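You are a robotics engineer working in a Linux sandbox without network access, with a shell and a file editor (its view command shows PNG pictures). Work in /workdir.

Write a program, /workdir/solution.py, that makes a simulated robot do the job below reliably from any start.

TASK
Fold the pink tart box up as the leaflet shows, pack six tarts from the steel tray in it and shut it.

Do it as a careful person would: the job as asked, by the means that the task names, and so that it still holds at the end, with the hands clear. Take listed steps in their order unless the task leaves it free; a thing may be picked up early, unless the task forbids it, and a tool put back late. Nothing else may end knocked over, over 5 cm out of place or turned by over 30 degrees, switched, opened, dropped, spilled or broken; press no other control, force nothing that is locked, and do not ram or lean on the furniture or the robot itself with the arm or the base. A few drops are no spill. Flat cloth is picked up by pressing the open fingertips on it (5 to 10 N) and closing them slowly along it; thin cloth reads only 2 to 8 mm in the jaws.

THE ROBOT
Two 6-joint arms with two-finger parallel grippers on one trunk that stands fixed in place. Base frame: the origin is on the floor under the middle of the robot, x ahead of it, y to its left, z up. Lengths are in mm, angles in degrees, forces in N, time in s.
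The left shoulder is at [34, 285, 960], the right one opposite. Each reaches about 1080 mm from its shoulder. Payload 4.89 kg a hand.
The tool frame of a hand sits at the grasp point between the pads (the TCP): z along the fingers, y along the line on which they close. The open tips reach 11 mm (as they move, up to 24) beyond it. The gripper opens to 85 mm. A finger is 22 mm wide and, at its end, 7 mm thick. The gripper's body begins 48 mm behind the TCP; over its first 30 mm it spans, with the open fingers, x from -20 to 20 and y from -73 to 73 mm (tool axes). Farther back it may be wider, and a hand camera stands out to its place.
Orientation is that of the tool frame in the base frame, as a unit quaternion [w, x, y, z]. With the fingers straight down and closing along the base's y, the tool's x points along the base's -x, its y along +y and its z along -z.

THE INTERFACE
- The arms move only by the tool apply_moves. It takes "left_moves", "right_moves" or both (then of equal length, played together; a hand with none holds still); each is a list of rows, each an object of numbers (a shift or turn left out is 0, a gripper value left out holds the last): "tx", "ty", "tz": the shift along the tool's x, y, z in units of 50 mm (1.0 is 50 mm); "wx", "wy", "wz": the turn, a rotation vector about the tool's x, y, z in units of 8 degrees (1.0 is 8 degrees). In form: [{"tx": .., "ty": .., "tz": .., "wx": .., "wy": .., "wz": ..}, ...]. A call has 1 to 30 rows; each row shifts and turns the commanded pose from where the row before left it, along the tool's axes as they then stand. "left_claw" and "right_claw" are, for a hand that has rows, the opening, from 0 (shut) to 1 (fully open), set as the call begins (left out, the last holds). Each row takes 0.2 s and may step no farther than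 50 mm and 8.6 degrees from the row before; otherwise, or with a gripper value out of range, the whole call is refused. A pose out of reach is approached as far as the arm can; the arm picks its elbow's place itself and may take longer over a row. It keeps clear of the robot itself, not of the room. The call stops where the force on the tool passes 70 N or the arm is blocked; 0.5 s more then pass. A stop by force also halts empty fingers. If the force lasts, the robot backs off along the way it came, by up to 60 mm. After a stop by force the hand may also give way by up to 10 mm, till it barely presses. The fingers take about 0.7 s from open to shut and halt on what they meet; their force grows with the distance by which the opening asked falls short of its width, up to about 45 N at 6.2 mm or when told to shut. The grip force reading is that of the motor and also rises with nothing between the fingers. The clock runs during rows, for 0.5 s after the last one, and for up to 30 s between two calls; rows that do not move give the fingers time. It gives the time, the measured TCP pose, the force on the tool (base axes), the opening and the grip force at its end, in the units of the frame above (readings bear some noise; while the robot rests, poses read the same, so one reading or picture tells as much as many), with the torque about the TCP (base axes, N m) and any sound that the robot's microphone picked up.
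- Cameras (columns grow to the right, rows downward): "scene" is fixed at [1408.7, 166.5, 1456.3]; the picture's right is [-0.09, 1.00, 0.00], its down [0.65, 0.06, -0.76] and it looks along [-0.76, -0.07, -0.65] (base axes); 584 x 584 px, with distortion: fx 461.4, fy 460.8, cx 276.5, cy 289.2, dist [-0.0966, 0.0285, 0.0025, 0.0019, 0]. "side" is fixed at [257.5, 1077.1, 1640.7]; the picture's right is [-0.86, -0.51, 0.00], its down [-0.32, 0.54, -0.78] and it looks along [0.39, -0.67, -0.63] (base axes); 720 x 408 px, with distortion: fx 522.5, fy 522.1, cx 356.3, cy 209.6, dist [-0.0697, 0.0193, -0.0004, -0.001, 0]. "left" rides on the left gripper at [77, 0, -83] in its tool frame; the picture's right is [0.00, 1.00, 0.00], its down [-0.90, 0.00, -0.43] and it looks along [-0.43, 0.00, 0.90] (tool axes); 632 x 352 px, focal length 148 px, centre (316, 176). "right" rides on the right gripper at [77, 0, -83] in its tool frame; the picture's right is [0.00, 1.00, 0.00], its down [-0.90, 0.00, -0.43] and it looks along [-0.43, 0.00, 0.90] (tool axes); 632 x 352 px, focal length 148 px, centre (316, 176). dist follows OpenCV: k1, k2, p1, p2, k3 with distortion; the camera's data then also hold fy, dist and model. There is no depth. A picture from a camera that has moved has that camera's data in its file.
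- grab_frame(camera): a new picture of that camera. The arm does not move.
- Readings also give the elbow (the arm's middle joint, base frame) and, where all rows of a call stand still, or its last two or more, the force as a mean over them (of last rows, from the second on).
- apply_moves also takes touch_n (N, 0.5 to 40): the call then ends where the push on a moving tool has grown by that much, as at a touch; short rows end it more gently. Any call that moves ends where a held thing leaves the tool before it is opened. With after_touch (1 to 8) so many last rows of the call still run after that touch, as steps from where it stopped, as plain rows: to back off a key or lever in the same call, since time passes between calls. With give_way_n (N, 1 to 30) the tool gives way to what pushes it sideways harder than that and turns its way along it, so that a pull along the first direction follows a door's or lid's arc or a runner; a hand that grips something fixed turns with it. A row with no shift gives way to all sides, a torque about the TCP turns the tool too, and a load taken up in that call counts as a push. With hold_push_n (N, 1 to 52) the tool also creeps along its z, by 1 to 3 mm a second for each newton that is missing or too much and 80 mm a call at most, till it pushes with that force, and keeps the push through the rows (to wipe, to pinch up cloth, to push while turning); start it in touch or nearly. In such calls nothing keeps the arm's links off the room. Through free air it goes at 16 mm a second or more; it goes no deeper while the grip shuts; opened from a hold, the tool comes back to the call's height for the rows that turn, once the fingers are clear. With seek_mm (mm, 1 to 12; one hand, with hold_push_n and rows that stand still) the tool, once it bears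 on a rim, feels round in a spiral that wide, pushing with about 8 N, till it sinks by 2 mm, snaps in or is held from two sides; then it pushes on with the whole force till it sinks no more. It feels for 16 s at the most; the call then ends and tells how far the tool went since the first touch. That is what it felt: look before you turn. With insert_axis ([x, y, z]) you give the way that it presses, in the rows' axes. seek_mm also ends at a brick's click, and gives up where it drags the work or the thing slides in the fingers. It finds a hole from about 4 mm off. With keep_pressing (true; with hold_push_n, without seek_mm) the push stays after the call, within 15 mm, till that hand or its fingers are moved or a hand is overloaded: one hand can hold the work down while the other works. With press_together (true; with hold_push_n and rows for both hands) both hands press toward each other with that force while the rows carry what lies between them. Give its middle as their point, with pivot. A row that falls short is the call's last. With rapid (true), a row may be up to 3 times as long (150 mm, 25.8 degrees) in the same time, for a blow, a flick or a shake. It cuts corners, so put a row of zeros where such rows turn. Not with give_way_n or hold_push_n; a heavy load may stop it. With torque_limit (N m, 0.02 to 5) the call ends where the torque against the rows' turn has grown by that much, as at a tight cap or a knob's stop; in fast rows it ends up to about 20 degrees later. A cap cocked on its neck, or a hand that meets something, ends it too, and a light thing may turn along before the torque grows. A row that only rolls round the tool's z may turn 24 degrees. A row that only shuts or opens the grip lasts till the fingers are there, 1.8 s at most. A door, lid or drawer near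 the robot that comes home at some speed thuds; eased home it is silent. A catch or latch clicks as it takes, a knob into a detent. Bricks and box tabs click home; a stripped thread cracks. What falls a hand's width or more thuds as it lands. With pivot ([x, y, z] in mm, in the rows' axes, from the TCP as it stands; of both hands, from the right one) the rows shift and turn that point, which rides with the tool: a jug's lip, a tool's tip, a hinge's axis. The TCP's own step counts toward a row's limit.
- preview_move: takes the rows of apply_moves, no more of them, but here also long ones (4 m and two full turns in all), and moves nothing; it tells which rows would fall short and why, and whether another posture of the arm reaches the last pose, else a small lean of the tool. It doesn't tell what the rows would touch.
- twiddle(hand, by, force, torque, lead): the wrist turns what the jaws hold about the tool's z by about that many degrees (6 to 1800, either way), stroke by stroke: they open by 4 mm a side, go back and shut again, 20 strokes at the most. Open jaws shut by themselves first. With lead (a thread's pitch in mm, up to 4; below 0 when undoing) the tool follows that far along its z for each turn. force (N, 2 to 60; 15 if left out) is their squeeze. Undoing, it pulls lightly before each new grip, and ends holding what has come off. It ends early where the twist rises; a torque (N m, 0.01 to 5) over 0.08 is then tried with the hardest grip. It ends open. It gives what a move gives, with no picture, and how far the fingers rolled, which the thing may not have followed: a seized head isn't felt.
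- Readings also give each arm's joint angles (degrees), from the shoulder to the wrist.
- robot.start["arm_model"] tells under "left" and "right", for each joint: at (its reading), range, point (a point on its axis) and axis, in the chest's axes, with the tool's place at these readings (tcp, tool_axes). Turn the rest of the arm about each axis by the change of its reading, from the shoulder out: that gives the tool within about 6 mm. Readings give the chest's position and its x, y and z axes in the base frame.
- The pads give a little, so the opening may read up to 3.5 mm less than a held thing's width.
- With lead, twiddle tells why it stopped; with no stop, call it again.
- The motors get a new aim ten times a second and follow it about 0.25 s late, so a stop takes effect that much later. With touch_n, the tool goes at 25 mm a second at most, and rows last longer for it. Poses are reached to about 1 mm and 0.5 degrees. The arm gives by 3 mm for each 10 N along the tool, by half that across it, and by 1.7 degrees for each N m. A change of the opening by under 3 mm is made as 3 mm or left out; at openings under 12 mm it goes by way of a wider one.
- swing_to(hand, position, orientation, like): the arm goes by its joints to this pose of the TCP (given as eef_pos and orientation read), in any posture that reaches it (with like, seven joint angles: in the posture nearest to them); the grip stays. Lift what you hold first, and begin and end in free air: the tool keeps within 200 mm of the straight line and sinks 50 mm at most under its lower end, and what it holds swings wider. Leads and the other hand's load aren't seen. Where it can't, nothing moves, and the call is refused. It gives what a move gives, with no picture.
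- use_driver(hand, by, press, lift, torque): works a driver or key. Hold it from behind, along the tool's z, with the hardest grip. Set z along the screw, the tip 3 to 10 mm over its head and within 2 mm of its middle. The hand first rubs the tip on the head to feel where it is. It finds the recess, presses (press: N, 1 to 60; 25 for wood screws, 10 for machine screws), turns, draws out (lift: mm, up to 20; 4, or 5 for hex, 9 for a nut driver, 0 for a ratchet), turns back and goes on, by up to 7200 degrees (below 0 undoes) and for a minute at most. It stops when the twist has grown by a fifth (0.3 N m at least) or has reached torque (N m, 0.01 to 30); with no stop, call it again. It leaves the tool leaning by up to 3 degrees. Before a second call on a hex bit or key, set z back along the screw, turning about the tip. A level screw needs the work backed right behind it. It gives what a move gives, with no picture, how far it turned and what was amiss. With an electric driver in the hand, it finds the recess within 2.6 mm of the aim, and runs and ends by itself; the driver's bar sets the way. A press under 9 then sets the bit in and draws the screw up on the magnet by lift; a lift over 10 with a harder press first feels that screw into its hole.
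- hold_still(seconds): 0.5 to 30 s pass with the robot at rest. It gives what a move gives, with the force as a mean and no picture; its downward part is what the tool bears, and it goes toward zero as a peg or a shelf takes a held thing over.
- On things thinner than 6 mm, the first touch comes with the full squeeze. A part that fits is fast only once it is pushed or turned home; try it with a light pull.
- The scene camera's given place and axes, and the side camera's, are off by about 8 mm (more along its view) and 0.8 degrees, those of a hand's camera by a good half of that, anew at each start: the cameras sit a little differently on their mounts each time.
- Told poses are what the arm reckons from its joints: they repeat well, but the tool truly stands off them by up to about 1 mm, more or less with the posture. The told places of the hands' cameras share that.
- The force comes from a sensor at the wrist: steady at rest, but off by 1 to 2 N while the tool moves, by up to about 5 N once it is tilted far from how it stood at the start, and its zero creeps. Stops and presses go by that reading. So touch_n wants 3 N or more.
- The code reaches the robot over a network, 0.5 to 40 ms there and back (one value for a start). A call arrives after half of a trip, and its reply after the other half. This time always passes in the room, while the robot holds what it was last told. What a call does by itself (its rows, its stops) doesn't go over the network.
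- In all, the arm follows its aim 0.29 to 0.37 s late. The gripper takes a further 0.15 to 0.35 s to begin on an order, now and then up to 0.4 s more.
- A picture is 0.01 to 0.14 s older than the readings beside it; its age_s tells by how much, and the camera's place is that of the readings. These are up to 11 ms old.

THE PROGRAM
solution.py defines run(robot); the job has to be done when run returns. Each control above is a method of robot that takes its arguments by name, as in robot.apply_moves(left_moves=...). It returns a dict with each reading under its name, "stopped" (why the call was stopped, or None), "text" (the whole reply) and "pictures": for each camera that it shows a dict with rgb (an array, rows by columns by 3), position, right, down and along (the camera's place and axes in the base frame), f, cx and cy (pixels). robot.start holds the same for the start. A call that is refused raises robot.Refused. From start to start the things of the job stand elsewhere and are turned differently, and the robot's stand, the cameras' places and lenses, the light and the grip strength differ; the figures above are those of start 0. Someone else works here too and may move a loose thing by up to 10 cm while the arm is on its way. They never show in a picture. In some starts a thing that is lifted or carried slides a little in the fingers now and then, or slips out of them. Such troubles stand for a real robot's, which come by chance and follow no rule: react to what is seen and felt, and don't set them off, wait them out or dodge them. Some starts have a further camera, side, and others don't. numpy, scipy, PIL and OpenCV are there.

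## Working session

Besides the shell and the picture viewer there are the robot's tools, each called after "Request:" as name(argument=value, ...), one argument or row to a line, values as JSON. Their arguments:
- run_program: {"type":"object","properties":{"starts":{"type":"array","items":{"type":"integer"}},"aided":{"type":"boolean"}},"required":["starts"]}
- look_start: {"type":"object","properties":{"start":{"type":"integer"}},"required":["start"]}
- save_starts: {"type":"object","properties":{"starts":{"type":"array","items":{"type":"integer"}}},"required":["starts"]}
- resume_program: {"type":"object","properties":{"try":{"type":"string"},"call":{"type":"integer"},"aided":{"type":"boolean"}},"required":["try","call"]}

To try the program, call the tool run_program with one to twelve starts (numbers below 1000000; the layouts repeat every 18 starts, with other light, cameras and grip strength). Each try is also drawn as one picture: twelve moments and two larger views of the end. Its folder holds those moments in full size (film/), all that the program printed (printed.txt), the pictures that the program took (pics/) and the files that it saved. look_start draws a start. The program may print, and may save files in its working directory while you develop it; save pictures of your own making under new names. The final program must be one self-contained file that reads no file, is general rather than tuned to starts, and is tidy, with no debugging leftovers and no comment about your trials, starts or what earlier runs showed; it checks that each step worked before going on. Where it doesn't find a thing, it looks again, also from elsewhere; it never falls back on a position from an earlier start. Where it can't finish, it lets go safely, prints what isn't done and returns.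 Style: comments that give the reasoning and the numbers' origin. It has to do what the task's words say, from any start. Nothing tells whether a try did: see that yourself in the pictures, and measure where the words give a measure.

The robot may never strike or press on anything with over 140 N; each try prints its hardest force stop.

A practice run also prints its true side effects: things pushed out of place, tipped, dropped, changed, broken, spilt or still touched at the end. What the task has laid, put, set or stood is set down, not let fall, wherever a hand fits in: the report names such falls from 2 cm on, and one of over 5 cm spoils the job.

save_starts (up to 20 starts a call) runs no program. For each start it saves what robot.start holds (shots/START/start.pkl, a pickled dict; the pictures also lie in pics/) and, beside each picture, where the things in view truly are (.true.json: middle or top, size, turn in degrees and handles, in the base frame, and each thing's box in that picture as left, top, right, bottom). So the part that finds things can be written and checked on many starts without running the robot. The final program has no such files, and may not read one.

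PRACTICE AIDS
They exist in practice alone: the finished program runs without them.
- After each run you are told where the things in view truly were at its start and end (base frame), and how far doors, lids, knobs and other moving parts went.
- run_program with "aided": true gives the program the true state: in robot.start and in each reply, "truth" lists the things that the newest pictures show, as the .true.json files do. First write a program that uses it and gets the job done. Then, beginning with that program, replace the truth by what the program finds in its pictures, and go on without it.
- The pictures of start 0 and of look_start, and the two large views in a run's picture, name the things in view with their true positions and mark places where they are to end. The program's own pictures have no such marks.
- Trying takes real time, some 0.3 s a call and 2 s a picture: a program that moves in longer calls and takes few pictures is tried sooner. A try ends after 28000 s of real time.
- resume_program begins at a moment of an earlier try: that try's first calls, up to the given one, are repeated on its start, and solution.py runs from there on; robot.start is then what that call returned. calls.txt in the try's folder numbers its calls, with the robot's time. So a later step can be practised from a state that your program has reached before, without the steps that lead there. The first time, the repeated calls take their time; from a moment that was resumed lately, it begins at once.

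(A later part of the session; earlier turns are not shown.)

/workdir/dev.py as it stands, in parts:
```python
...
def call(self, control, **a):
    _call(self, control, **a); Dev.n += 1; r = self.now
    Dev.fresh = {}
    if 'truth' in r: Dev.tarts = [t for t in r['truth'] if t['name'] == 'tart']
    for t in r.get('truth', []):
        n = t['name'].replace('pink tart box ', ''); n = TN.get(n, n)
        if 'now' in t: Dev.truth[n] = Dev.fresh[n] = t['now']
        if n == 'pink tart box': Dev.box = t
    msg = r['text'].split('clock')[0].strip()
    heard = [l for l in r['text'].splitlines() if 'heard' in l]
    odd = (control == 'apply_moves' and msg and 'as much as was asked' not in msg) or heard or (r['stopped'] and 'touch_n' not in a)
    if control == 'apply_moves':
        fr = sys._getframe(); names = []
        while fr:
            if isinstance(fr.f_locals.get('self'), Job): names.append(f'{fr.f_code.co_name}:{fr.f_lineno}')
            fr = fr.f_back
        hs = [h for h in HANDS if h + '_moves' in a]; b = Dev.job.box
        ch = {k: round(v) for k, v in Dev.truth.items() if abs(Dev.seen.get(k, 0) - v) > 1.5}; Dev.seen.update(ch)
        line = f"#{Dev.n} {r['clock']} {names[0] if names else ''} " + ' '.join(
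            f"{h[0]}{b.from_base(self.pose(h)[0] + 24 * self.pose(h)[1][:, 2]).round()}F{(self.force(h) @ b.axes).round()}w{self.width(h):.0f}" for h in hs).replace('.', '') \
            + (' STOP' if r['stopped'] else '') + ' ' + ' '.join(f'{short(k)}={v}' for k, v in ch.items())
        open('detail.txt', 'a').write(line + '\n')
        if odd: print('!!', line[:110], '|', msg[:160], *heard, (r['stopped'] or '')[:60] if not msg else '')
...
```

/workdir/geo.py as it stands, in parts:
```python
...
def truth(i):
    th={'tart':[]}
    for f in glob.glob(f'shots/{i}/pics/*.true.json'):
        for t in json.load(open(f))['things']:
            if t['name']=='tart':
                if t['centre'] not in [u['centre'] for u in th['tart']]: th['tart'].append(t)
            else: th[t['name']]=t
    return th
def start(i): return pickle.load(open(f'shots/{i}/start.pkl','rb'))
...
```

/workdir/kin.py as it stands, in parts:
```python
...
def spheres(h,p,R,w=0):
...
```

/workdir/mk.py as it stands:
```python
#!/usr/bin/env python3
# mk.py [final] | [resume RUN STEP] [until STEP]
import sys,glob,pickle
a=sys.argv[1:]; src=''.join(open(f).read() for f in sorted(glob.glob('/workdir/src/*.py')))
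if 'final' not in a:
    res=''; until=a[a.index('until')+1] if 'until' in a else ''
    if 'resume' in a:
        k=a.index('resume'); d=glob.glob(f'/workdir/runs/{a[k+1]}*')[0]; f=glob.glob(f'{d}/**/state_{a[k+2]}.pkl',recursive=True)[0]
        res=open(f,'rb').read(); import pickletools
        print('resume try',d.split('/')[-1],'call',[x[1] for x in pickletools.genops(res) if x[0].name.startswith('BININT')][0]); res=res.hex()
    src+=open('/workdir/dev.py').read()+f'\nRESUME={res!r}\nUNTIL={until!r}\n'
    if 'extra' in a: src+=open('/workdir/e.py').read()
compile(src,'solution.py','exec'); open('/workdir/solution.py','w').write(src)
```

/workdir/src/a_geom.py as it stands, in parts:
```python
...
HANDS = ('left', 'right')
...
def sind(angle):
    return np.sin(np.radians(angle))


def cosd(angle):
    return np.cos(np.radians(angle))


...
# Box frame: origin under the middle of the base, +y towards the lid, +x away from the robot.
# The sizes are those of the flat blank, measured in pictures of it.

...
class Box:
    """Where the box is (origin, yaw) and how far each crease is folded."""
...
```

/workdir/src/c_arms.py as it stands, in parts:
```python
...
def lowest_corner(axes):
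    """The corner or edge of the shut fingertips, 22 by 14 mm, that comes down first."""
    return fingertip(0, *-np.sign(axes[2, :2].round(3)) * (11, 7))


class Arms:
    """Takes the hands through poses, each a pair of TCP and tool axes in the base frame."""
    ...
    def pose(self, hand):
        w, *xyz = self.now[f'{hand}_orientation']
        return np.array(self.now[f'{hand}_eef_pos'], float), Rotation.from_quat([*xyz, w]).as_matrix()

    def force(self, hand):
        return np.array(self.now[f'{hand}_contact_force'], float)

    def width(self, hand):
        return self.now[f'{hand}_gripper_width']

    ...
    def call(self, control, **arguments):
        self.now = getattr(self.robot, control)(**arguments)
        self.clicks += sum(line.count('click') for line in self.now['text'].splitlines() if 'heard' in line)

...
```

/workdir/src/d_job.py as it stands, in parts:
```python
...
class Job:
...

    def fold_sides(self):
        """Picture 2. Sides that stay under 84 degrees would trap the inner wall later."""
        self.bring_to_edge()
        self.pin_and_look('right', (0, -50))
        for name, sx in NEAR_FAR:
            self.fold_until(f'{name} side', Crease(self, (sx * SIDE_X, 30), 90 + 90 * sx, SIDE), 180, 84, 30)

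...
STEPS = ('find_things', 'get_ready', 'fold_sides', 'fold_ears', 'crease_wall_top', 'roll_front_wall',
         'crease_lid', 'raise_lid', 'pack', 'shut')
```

Request:
run_program(
  starts=[5],
  aided=true,
)

```text
start 5: the program crashed; ended at 4 s after 2 calls; force stops 0; side effects: none; picture: runs/041_start5/film.png
truly, at the start (base frame, mm): pink tart box middle [710.0, 94.0, 741.0], turned -4.0 degrees; tart middle [726.0, -172.0, 754.0], turned -43.0 degrees; pink tart box inside top [710.0, 96.0, 742.0], turned -4.0 degrees; tart middle [807.0, -250.0, 754.0], turned 26.0 degrees; tart middle [649.0, -254.0, 754.0], turned -66.0 degrees; tart middle [804.0, -170.0, 754.0], turned 3.0 degrees; tart middle [647.0, -174.0, 754.0], turned -89.0 degrees; tart middle [728.0, -252.0, 754.0], turned -20.0 degrees; pink tart box left back ear middle [590.0, 204.0, 741.0], turned to 0.0 degrees (shut 90.0, open 0.0); pink tart box left side middle [583.0, 103.0, 741.0], turned to 0.0 degrees (shut 90.0, open 0.0); pink tart box back wall middle [717.0, 196.0, 741.0], turned to -0.0 degrees (shut 90.0, open 0.0); pink tart box left lid wing middle [607.0, 305.0, 741.0], turned to 0.0 degrees (shut 90.0, open 0.0); pink tart box lid middle [724.0, 293.0, 741.0], turned to 0.0 degrees (shut 90.0, open 0.0); pink tart box left front ear middle [576.0, 1.0, 741.0], turned to -0.0 degrees (shut 90.0, open 0.0); pink tart box front wall middle [703.0, -8.0, 741.0], turned to -0.0 degrees (shut 90.0, open 0.0); pink tart box lid flap middle [730.0, 386.0, 741.0], turned to 0.0 degrees (shut 90.0, open 0.0)
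truly, at the end (base frame, mm): pink tart box middle [710.0, 94.0, 741.0], turned -4.0 degrees; tart middle [726.0, -172.0, 754.0], turned -43.0 degrees; pink tart box inside top [710.0, 96.0, 742.0], turned -4.0 degrees; tart middle [807.0, -250.0, 754.0], turned 26.0 degrees; tart middle [649.0, -254.0, 754.0], turned -66.0 degrees; tart middle [804.0, -170.0, 754.0], turned 3.0 degrees; tart middle [647.0, -174.0, 754.0], turned -89.0 degrees; tart middle [728.0, -252.0, 754.0], turned -20.0 degrees; steel tray middle [727.0, -212.0, 746.0], turned -89.0 degrees; pink tart box inner wall middle [699.0, -65.0, 741.0], turned to -0.0 degrees (shut 90.0, open 0.0); pink tart box wall top middle [701.0, -37.0, 741.0], turned to -0.0 degrees (shut 90.0, open 0.0); pink tart box front wall middle [703.0, -8.0, 741.0], turned to -0.0 degrees (shut 90.0, open 0.0); pink tart box left front ear middle [576.0, 1.0, 741.0], turned to -0.0 degrees (shut 90.0, open 0.0); pink tart box left back ear middle [590.0, 204.0, 741.0], turned to 0.0 degrees (shut 90.0, open 0.0); pink tart box right front ear middle [830.0, -16.0, 741.0], turned to -0.0 degrees (shut 90.0, open 0.0); pink tart box left side middle [583.0, 103.0, 741.0], turned to 0.0 degrees (shut 90.0, open 0.0)
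truly, parts that move: pink tart box left back ear turns from 90 (shut) to 0 (open) degrees: 0 at the start, 0 to 0 on the way, 0 at the end; pink tart box left side turns from 90 (shut) to 0 (open) degrees: 0 at the start, 0 to 0 on the way, 0 at the end; pink tart box back wall turns from 90 (shut) to 0 (open) degrees: -0 at the start, -0 to -0 on the way, -0 at the end; pink tart box left lid wing turns from 90 (shut) to 0 (open) degrees: 0 at the start, 0 to 0 on the way, 0 at the end; pink tart box lid turns from 90 (shut) to 0 (open) degrees: 0 at the start, 0 to 0 on the way, 0 at the end; pink tart box left front ear turns from 90 (shut) to 0 (open) degrees: -0 at the start, -0 to -0 on the way, -0 at the end; pink tart box front wall turns from 90 (shut) to 0 (open) degrees: -0 at the start, -0 to -0 on the way, -0 at the end; pink tart box lid flap turns from 90 (shut) to 0 (open) degrees: 0 at the start, 0 to 0 on the way, 0 at the end
== find_things #0 t=0.0 [750. 100. 740.] 0.0
Traceback (most recent call last):
  File "solution.py", line 1072, in run
    P(f'== {name} #{Dev.n} t={job.arms.now["clock"]}', job.box.origin, round(job.box.yaw, 1))
                              ~~~~~~~~~~~~^^^^^^^^^
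KeyError: 'clock'
```

```bash
cd /workdir && python3 - <<'E'
p='src/c_arms.py'; s=open(p).read()
s=s.replace("self.now = getattr(self.robot, control)(**arguments)","self.now = {**self.now, **getattr(self.robot, control)(**arguments)}")
open(p,'w').write(s)
E
cat > dry.py <<'E'
# kinematic dry run of all layouts: reach, joint limits, arm-arm gap, leaflet gap
import glob,sys,geo,kin,warnings; warnings.simplefilter('ignore')
exec(compile(''.join(open(f).read() for f in sorted(glob.glob('/workdir/src/*.py'))),'all','exec'))
np.set_printoptions(precision=0,suppress=True,linewidth=200)
EDGE={0:539,1:586,2:536,3:583,4:633,5:536,6:578,7:581,8:534,9:584,10:581,11:490,12:581,13:486,14:633,15:630,16:586,17:533}
LIM=np.array([[-170,170],[-95,112],[2,164],[-66,273],[-170,170],[-175,175]])
class Fake:
    def __init__(s,i):
        s.i=i; s.start=geo.start(i); a=Arms(s); s.p={h:a.pose(h) for h in HANDS}; s.w={h:85 for h in HANDS}; s.bad={}; s.t=0; s.calls=0; s.pics=0
    def note(s,kind,v):
        fr=sys._getframe(); n=[]
        while fr:
            if isinstance(fr.f_locals.get('self'),Job): n.append(f'{fr.f_code.co_name}:{fr.f_lineno}')
            fr=fr.f_back
        k=(kind,n[-1].split(':')[0]); 
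        if k not in s.bad or v<s.bad[k][0]: s.bad[k]=(round(v),'<'.join(n[-2:]))
    def grab_frame(s,camera): s.pics+=1; return {'pictures':s.start['pictures'],'text':'','stopped':None}
    def hold_still(s,seconds): s.t+=seconds; return {'text':'','stopped':None}
    def apply_moves(s,**a):
        hs=[h for h in HANDS if h+'_moves' in a]; stop=None; s.calls+=1; s.t+=.5
        assert len({len(a[h+'_moves']) for h in hs})==1 and 1<=len(a[hs[0]+'_moves'])<=30
        for h in HANDS:
            if h+'_claw' in a: assert h in hs and 0<=a[h+'_claw']<=1; s.w[h]=a[h+'_claw']*85
        for k in range(len(a[hs[0]+'_moves'])):
            s.t+=.2
            for h in hs:
                r=a[h+'_moves'][k]; p,R=s.p[h]; t=np.array([r['tx'],r['ty'],r['tz']])*50; w=np.array([r['wx'],r['wy'],r['wz']])*8
                assert np.linalg.norm(t)<=50 and np.linalg.norm(w)<=8.6
                p,R=s.p[h]=p+R@t,R@Rotation.from_rotvec(w,degrees=True).as_matrix()
                tip=p+R@lowest_corner(R)
                if 'touch_n' in a and tip[2]<741 and tip[0]>EDGE[s.i]: stop='touch'
                sl,K,q=kin.ik(h,p,R); q[3]=(q[3]+90)%360-90
                if not sl>=4: s.note(h[0]+' reach',sl if sl==sl else -999)
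                m=np.minimum(q-LIM[:,0],LIM[:,1]-q)[[0,1,3,4,5]].min()
                if m<8 or q[2]>156 or q[4]<15: s.note(h[0]+' joint',min(m,164-q[2],q[4]))
            if stop: break
            S=[kin.spheres(h,*s.p[h],s.w[h]) for h in HANDS]; g=kin.gap(*S)[0]
            if g<12: s.note('gap',g)
            for sp in S:   # leaflet: foot 365 from the table edge, leaning back 30 degrees, 260 high
                low=sp[sp[:,2]-sp[:,3]<1000]; d=((EDGE[s.i]+365-low[:,0])*cosd(30)+(low[:,2]-740)*sind(30)-low[:,3])[abs(low[:,1]-s.ly)<215+low[:,3]]
                if len(d) and d.min()<20: s.note('leaflet',d.min())
        o={'stopped':stop,'text':''}
        for h in HANDS:
            q=Rotation.from_matrix(s.p[h][1]).as_quat(); o.update({h+'_eef_pos':s.p[h][0],h+'_orientation':[q[3],*q[:3]],h+'_contact_force':[0,0,0],h+'_gripper_width':max(8.1,s.w[h])})
        return o
REST={'side':89,'ear':45,'wall top':66,'front wall':90,'wing':91,'flap':70,'back wall':50,'lid':8}
exec(open('dry_patch.py').read())
for i in map(int,sys.argv[1:]) if sys.argv[1:] else range(18):
    T=geo.truth(i); b=T['pink tart box']; rb=Fake(i); rb.ly=b['centre'][1]-40; job=Job(rb); patch(job,T,i); out=''
    for st in STEPS:
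        try: getattr(job,st)()
        except Trouble as e: out+=f' TROUBLE {st} {e}'; break
        if st in('fold_sides','pack'): out+=f' {job.box.origin[:2]}'
    print(i,out,round(rb.t),'s',rb.calls,rb.pics,job.leans,*[f'\n    {k[0]} {v[0]} {v[1]}' for k,v in rb.bad.items()])
E
cat > dry_patch.py <<'E'
def patch(job,T,i):
    b=T['pink tart box']; true=Box([*b['centre'][:2],740],b['yaw']); tarts=[np.array([*t['centre'][:2],760.5]) for t in T['tart']]; G=globals()
    G['search_box']=lambda box,*a:true
    G['fit_box']=lambda box,*a,**k:(box,1,[])
    G['find_table_edge']=lambda *a:np.array([0,EDGE[i]])
    G['find_tarts']=lambda v,m,span:[t for t in tarts if np.abs(t-m)[:2].max()<span]
    G['View']=lambda *a:None
    def measure(views,creases=()):
        for n in creases: job.box.angles[n]=[v for k,v in REST.items() if k in n][0]
        return 0
    job.measure=measure; job.leans=[]; lf=job.lean_for
    def lean_for(*a): job.leans.append(lf(*a)); return job.leans[-1]
    job.lean_for=lean_for
E
time python3 dry.py 5
```

```text
5  [604. 130.] TROUBLE crease_lid the near wing stands at 45 degrees 290 s 128 24 [] 
    gap 7 crease_wall_top:848
real	0m1.896s
user	0m2.025s
sys	0m0.048s
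```

```bash
cd /workdir; ls; wc -l src/*.py dev.py mk.py dry.py dry_patch.py
```

```text
__pycache__
dev.py
dry.py
dry_patch.py
dv.py
e.py
e_full1.py
geo.py
kin.py
lay.py
lib.py
lib_v1.py
mk.py
mk.sh
mo.py
mont.py
pics
runs
shots
solution.py
src
start0
steps.py
steps_v1.py
t1.py
t2.py
t3.py
t4.py
t5.py
t6.py
t7.py
t8.py
tl.sh
v
  142 src/a_geom.py
  230 src/b_vision.py
  121 src/c_arms.py
  514 src/d_job.py
   70 dev.py
   13 mk.py
   54 dry.py
   13 dry_patch.py
 1157 total
```

```bash
cd /workdir; cat src/a_geom.py src/c_arms.py
```

```text
import copy
import re

import cv2
import numpy as np
from scipy.optimize import least_squares
from scipy.spatial.transform import Rotation

HANDS = ('left', 'right')
DOWN = np.diag([-1., 1., -1.])      # tool axes with the fingers down, closing along y


class Trouble(Exception):
    """A step that could not be made to work."""


def sind(angle):
    return np.sin(np.radians(angle))


def cosd(angle):
    return np.cos(np.radians(angle))


def rot(axis, angle):
    """Rotation by degrees about 'x', 'y', 'z' or a unit vector."""
    axis = np.eye(3)['xyz'.index(axis)] if isinstance(axis, str) else np.asarray(axis, float)
    return Rotation.from_rotvec(np.radians(angle) * axis).as_matrix()


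def unit(vectors):
    return vectors / np.maximum(np.linalg.norm(vectors, axis=-1, keepdims=True), 1e-9)


# ---------------------------------------------------------------------------------- the box
# Box frame: origin under the middle of the base, +y towards the lid, +x away from the robot.
# The sizes are those of the flat blank, measured in pictures of it.

CARD = 2.0                          # thickness
SIDE_X, SIDE = 101.0, 53.0          # crease and height of a side
EAR_Y = 72.8                        # creases of the ears
WALL_Y, WALL = 75.6, 52.6           # creases and height of the front and the back wall
TOP, INNER = 5.6, 51.5              # the front wall's top strip and its inner wall
LID_X, LID = 97.0, 142.5            # half width and depth of the lid
WING, FLAP = 45.5, 45.8
LID_Y = WALL_Y + WALL
FLAP_Y = LID_Y + LID
FRONT_Y = -WALL_Y + TOP / 2         # middle of the finished, double front wall
NEAR_FAR = (('near', -1), ('far', 1))


def blank_panels():
    """name -> (parent, point on the crease, direction from it to the free edge, outline)."""
    def strip(x0, y0, y1, x1=None):
        return [(-x0, y0), (x0, y0), (x1 or x0, y1), (-(x1 or x0), y1)]

    top_y = -LID_Y - TOP
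    panels = {
        'base': (None, None, None, strip(SIDE_X, -WALL_Y, WALL_Y)),
        'front wall': ('base', (0, -WALL_Y), (0, -1), strip(SIDE_X, -WALL_Y, -LID_Y)),
        'wall top': ('front wall', (0, -LID_Y), (0, -1), strip(SIDE_X, -LID_Y, top_y)),
        'inner wall': ('wall top', (0, top_y), (0, -1), strip(99, top_y, top_y - INNER, 96)),
        'back wall': ('base', (0, WALL_Y), (0, 1), strip(SIDE_X, WALL_Y, LID_Y)),
        'lid': ('back wall', (0, LID_Y), (0, 1), strip(LID_X, LID_Y, FLAP_Y)),
        'flap': ('lid', (0, FLAP_Y), (0, 1), strip(93.5, FLAP_Y, FLAP_Y + FLAP, 81.5))}
    edge, tip = SIDE_X + SIDE, LID_X + WING
    side = [(SIDE_X, -EAR_Y), (edge, -EAR_Y), (edge, EAR_Y), (SIDE_X, EAR_Y)]
    ear = [(103, EAR_Y), (152.5, EAR_Y), (152.5, 112), (143, 132.2), (103, 132.2)]
    wing = [(LID_X, 134), (117, 144.5), (132, 161), (tip, 185), (tip, 248.5), (LID_X, 266.5)]
    for name, sx in NEAR_FAR:
        panels[f'{name} side'] = ('base', (sx * SIDE_X, 0), (sx, 0), np.multiply(side, (sx, 1)))
        panels[f'{name} wing'] = ('lid', (sx * LID_X, 0), (sx, 0), np.multiply(wing, (sx, 1)))
        for end, sy in (('front', -1), ('back', 1)):
            panels[f'{name} {end} ear'] = (f'{name} side', (0, sy * EAR_Y), (0, sy),
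                                           np.multiply(ear, (sx, sy)))
    return {name: (*rest, np.array(outline, float)) for name, (*rest, outline) in panels.items()}


def rim_points(spacing=5):
    """Points along the panels' outlines: the panel's number, the point, its edge's direction."""
    rows = []
    for number, (*_, outline) in enumerate(PANELS.values()):
        for a, b in zip(outline, np.roll(outline, -1, 0)):
            count = int(np.linalg.norm(b - a) / spacing)
            rows += [(number, *(a + (b - a) * k / count), CARD / 2, *unit(b - a), 0)
                     for k in range(1, count)]
    rows = np.array(rows)
    return rows[:, 0].astype(int), rows[:, 1:4], rows[:, 4:]


PANELS = blank_panels()
RIM_PANEL, RIM_POINT, RIM_ALONG = rim_points()


class Box:
    """Where the box is (origin, yaw) and how far each crease is folded."""

    def __init__(self, origin, yaw):
        self.origin, self.yaw = np.array(origin, float), float(yaw)
        self.angles = dict.fromkeys(list(PANELS)[1:], 0.)

    @property
    def axes(self):
        return rot('z', self.yaw)

    def to_base(self, points):
        return self.origin + np.asarray(points, float) @ self.axes.T

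    def from_base(self, points):
        return (np.asarray(points, float) - self.origin) @ self.axes

    def moved(self, origin, yaw):
        other = copy.deepcopy(self)
        other.origin, other.yaw = np.array(origin, float), float(yaw)
        return other

    def folded(self, angles):
        other = copy.deepcopy(self)
        other.angles.update(angles)
        return other

    def frames(self):
        """Turn and shift of each panel, from the flat blank to the base frame."""
        frames = {}
        for name, (parent, crease, out, _) in PANELS.items():
            if parent is None:
                frames[name] = self.axes, self.origin
                continue
            turn, shift = frames[parent]
            fold, pivot = rot([out[1], -out[0], 0], self.angles[name]), np.r_[crease, CARD / 2]
            frames[name] = turn @ fold, shift + turn @ (pivot - fold @ pivot)
        return tuple(np.array(part) for part in zip(*frames.values()))

    def place(self, panels, points):
        """Points of the flat blank, each on its panel, in the base frame."""
        turns, shifts = self.frames()
        return np.einsum('nij,nj->ni', turns[panels], points) + shifts[panels]

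    def faces(self):
        """The corners of both faces of each panel in the base frame."""
        return [np.array([[x, y, z] for z in (0, CARD) for x, y in outline]) @ turn.T + shift
                for turn, shift, (*_, outline) in zip(*self.frames(), PANELS.values())]


# ---------------------------------------------------------------------------------- moving

OPEN = 85.0                         # the jaws' full opening
STIFFNESS = 2.6                     # N per mm that the tool stays behind its commanded pose


def tilted(yaw=0, lean=0, pull=0):
    """Tool axes: fingers down, turned by yaw, their tips then swung to +y (lean) and +x (pull)."""
    return rot('y', -pull) @ rot('x', lean) @ rot('z', yaw) @ DOWN


def fingertip(width=0, x=0, y=0):
    """A point level with the fingertips, in tool axes; they reach less far as the jaws open."""
    return np.array([x, y, np.interp(width, [21, 42, 64, OPEN], [24, 22.2, 17.7, 11])])


def lowest_corner(axes):
    """The corner or edge of the shut fingertips, 22 by 14 mm, that comes down first."""
    return fingertip(0, *-np.sign(axes[2, :2].round(3)) * (11, 7))


class Arms:
    """Takes the hands through poses, each a pair of TCP and tool axes in the base frame."""

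    def __init__(self, robot):
        self.robot, self.now, self.aim, self.clicks = robot, robot.start, {}, 0
        self.sync(*HANDS)

    def pose(self, hand):
        w, *xyz = self.now[f'{hand}_orientation']
        return np.array(self.now[f'{hand}_eef_pos'], float), Rotation.from_quat([*xyz, w]).as_matrix()

    def force(self, hand):
        return np.array(self.now[f'{hand}_contact_force'], float)

    def width(self, hand):
        return self.now[f'{hand}_gripper_width']

    def sync(self, *hands):
        """Rows go on from the commanded pose: in free air or after a stop, that is the measured one."""
        self.aim.update({hand: self.pose(hand) for hand in hands})

    def call(self, control, **arguments):
        self.now = {**self.now, **getattr(self.robot, control)(**arguments)}
        self.clicks += sum(line.count('click') for line in self.now['text'].splitlines() if 'heard' in line)

    def divide(self, paths, step):
        """The paths, of equal length, cut into steps that a row may take."""
        poses = {hand: [self.aim[hand]] for hand in paths}
        for k in range(max(map(len, paths.values()))):
            legs = {}
            for hand, path in paths.items():
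                (start, axes), (end, end_axes) = poses[hand][-1], path[min(k, len(path) - 1)]
                legs[hand] = start, axes, end - start, Rotation.from_matrix(axes.T @ end_axes).as_rotvec()
            count = int(max(max(np.linalg.norm(shift) / step, np.degrees(np.linalg.norm(turn)) / 8)
                            for *_, shift, turn in legs.values()) - 1e-6) + 1
            for hand, (start, axes, shift, turn) in legs.items():
                poses[hand] += [(start + shift * t, axes @ Rotation.from_rotvec(turn * t).as_matrix())
                                for t in np.arange(1, count + 1) / count]
        return poses

    @staticmethod
    def row(start, end):
        shift = start[1].T @ (end[0] - start[0]) / 50
        turn = Rotation.from_matrix(start[1].T @ end[1]).as_rotvec(degrees=True) / 8
        return dict(zip(('tx', 'ty', 'tz', 'wx', 'wy', 'wz'), np.r_[shift, turn].round(7).tolist()))

    def move(self, paths, step=40, claws=None, rest=0, **options):
        """Move the hands along their paths together, and rest for some rows. False after a touch."""
        options.update({f'{hand}_claw': width / OPEN for hand, width in (claws or {}).items()})
        poses = self.divide(paths, step)
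        poses = {hand: path + path[-1:] * rest for hand, path in poses.items()}
        for first in range(0, len(next(iter(poses.values()))) - 1, 30):
            part = {hand: path[first:first + 31] for hand, path in poses.items()}
            self.call('apply_moves', **options, **{
                f'{hand}_moves': list(map(self.row, path, path[1:])) for hand, path in part.items()})
            stop = self.now['stopped']
            if not stop:
                self.aim.update({hand: path[-1] for hand, path in part.items()})
                continue
            self.sync(*paths)
            if 'held thing' in stop:
                # Card that snaps over and soft pastry set this stop off too; the steps check by eye.
                row = first + int(re.search(r'row (\d+)', stop)[1])
                return self.move({hand: path[row:] for hand, path in poses.items()}, step, **options)
            if 'touch_n' in options:
                return False
            raise Trouble(f'an arm was {stop}')
        return True

    def go(self, hand, *path, claw=None, **options):
        return self.move({hand: path}, claws={} if claw is None else {hand: claw}, **options)

    def shifted(self, hand, shift):
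        place, axes = self.aim[hand]
        return place + shift, axes

    def push(self, hand, direction, force, *path, **options):
        """Push along direction with a steady force, standing still or along a path."""
        axis = self.aim[hand][1].T @ direction
        self.go(hand, *path or [self.aim[hand]], hold_push_n=force, insert_axis=axis.tolist(), **options)
        self.sync(hand)
        self.aim[hand] = self.shifted(hand, -direction * (self.force(hand) @ direction) / STIFFNESS)

    def travel(self, goals, over, claws=None):
        """Go through free air, up to the height over, across and down, and check the arrival."""
        self.sync(*goals)
        paths = {hand: [(np.r_[place[:2], max(place[2], over)], axes) for place, axes in (self.aim[hand], goal)]
                 + [goal] for hand, goal in goals.items()}
        self.move(paths, claws=claws, rest=1)
        self.sync(*goals)
        for hand, (place, _) in goals.items():
            if np.linalg.norm(self.aim[hand][0] - place) > 6:
                raise Trouble(f'the {hand} hand cannot get to {place.round()}')

    def rise(self, *hands, by=60):
        """Ease off whatever the hands press on, straight up."""
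        self.move({hand: [self.shifted(hand, [0, 0, by])] for hand in hands}, step=15)
        self.sync(*hands)
```

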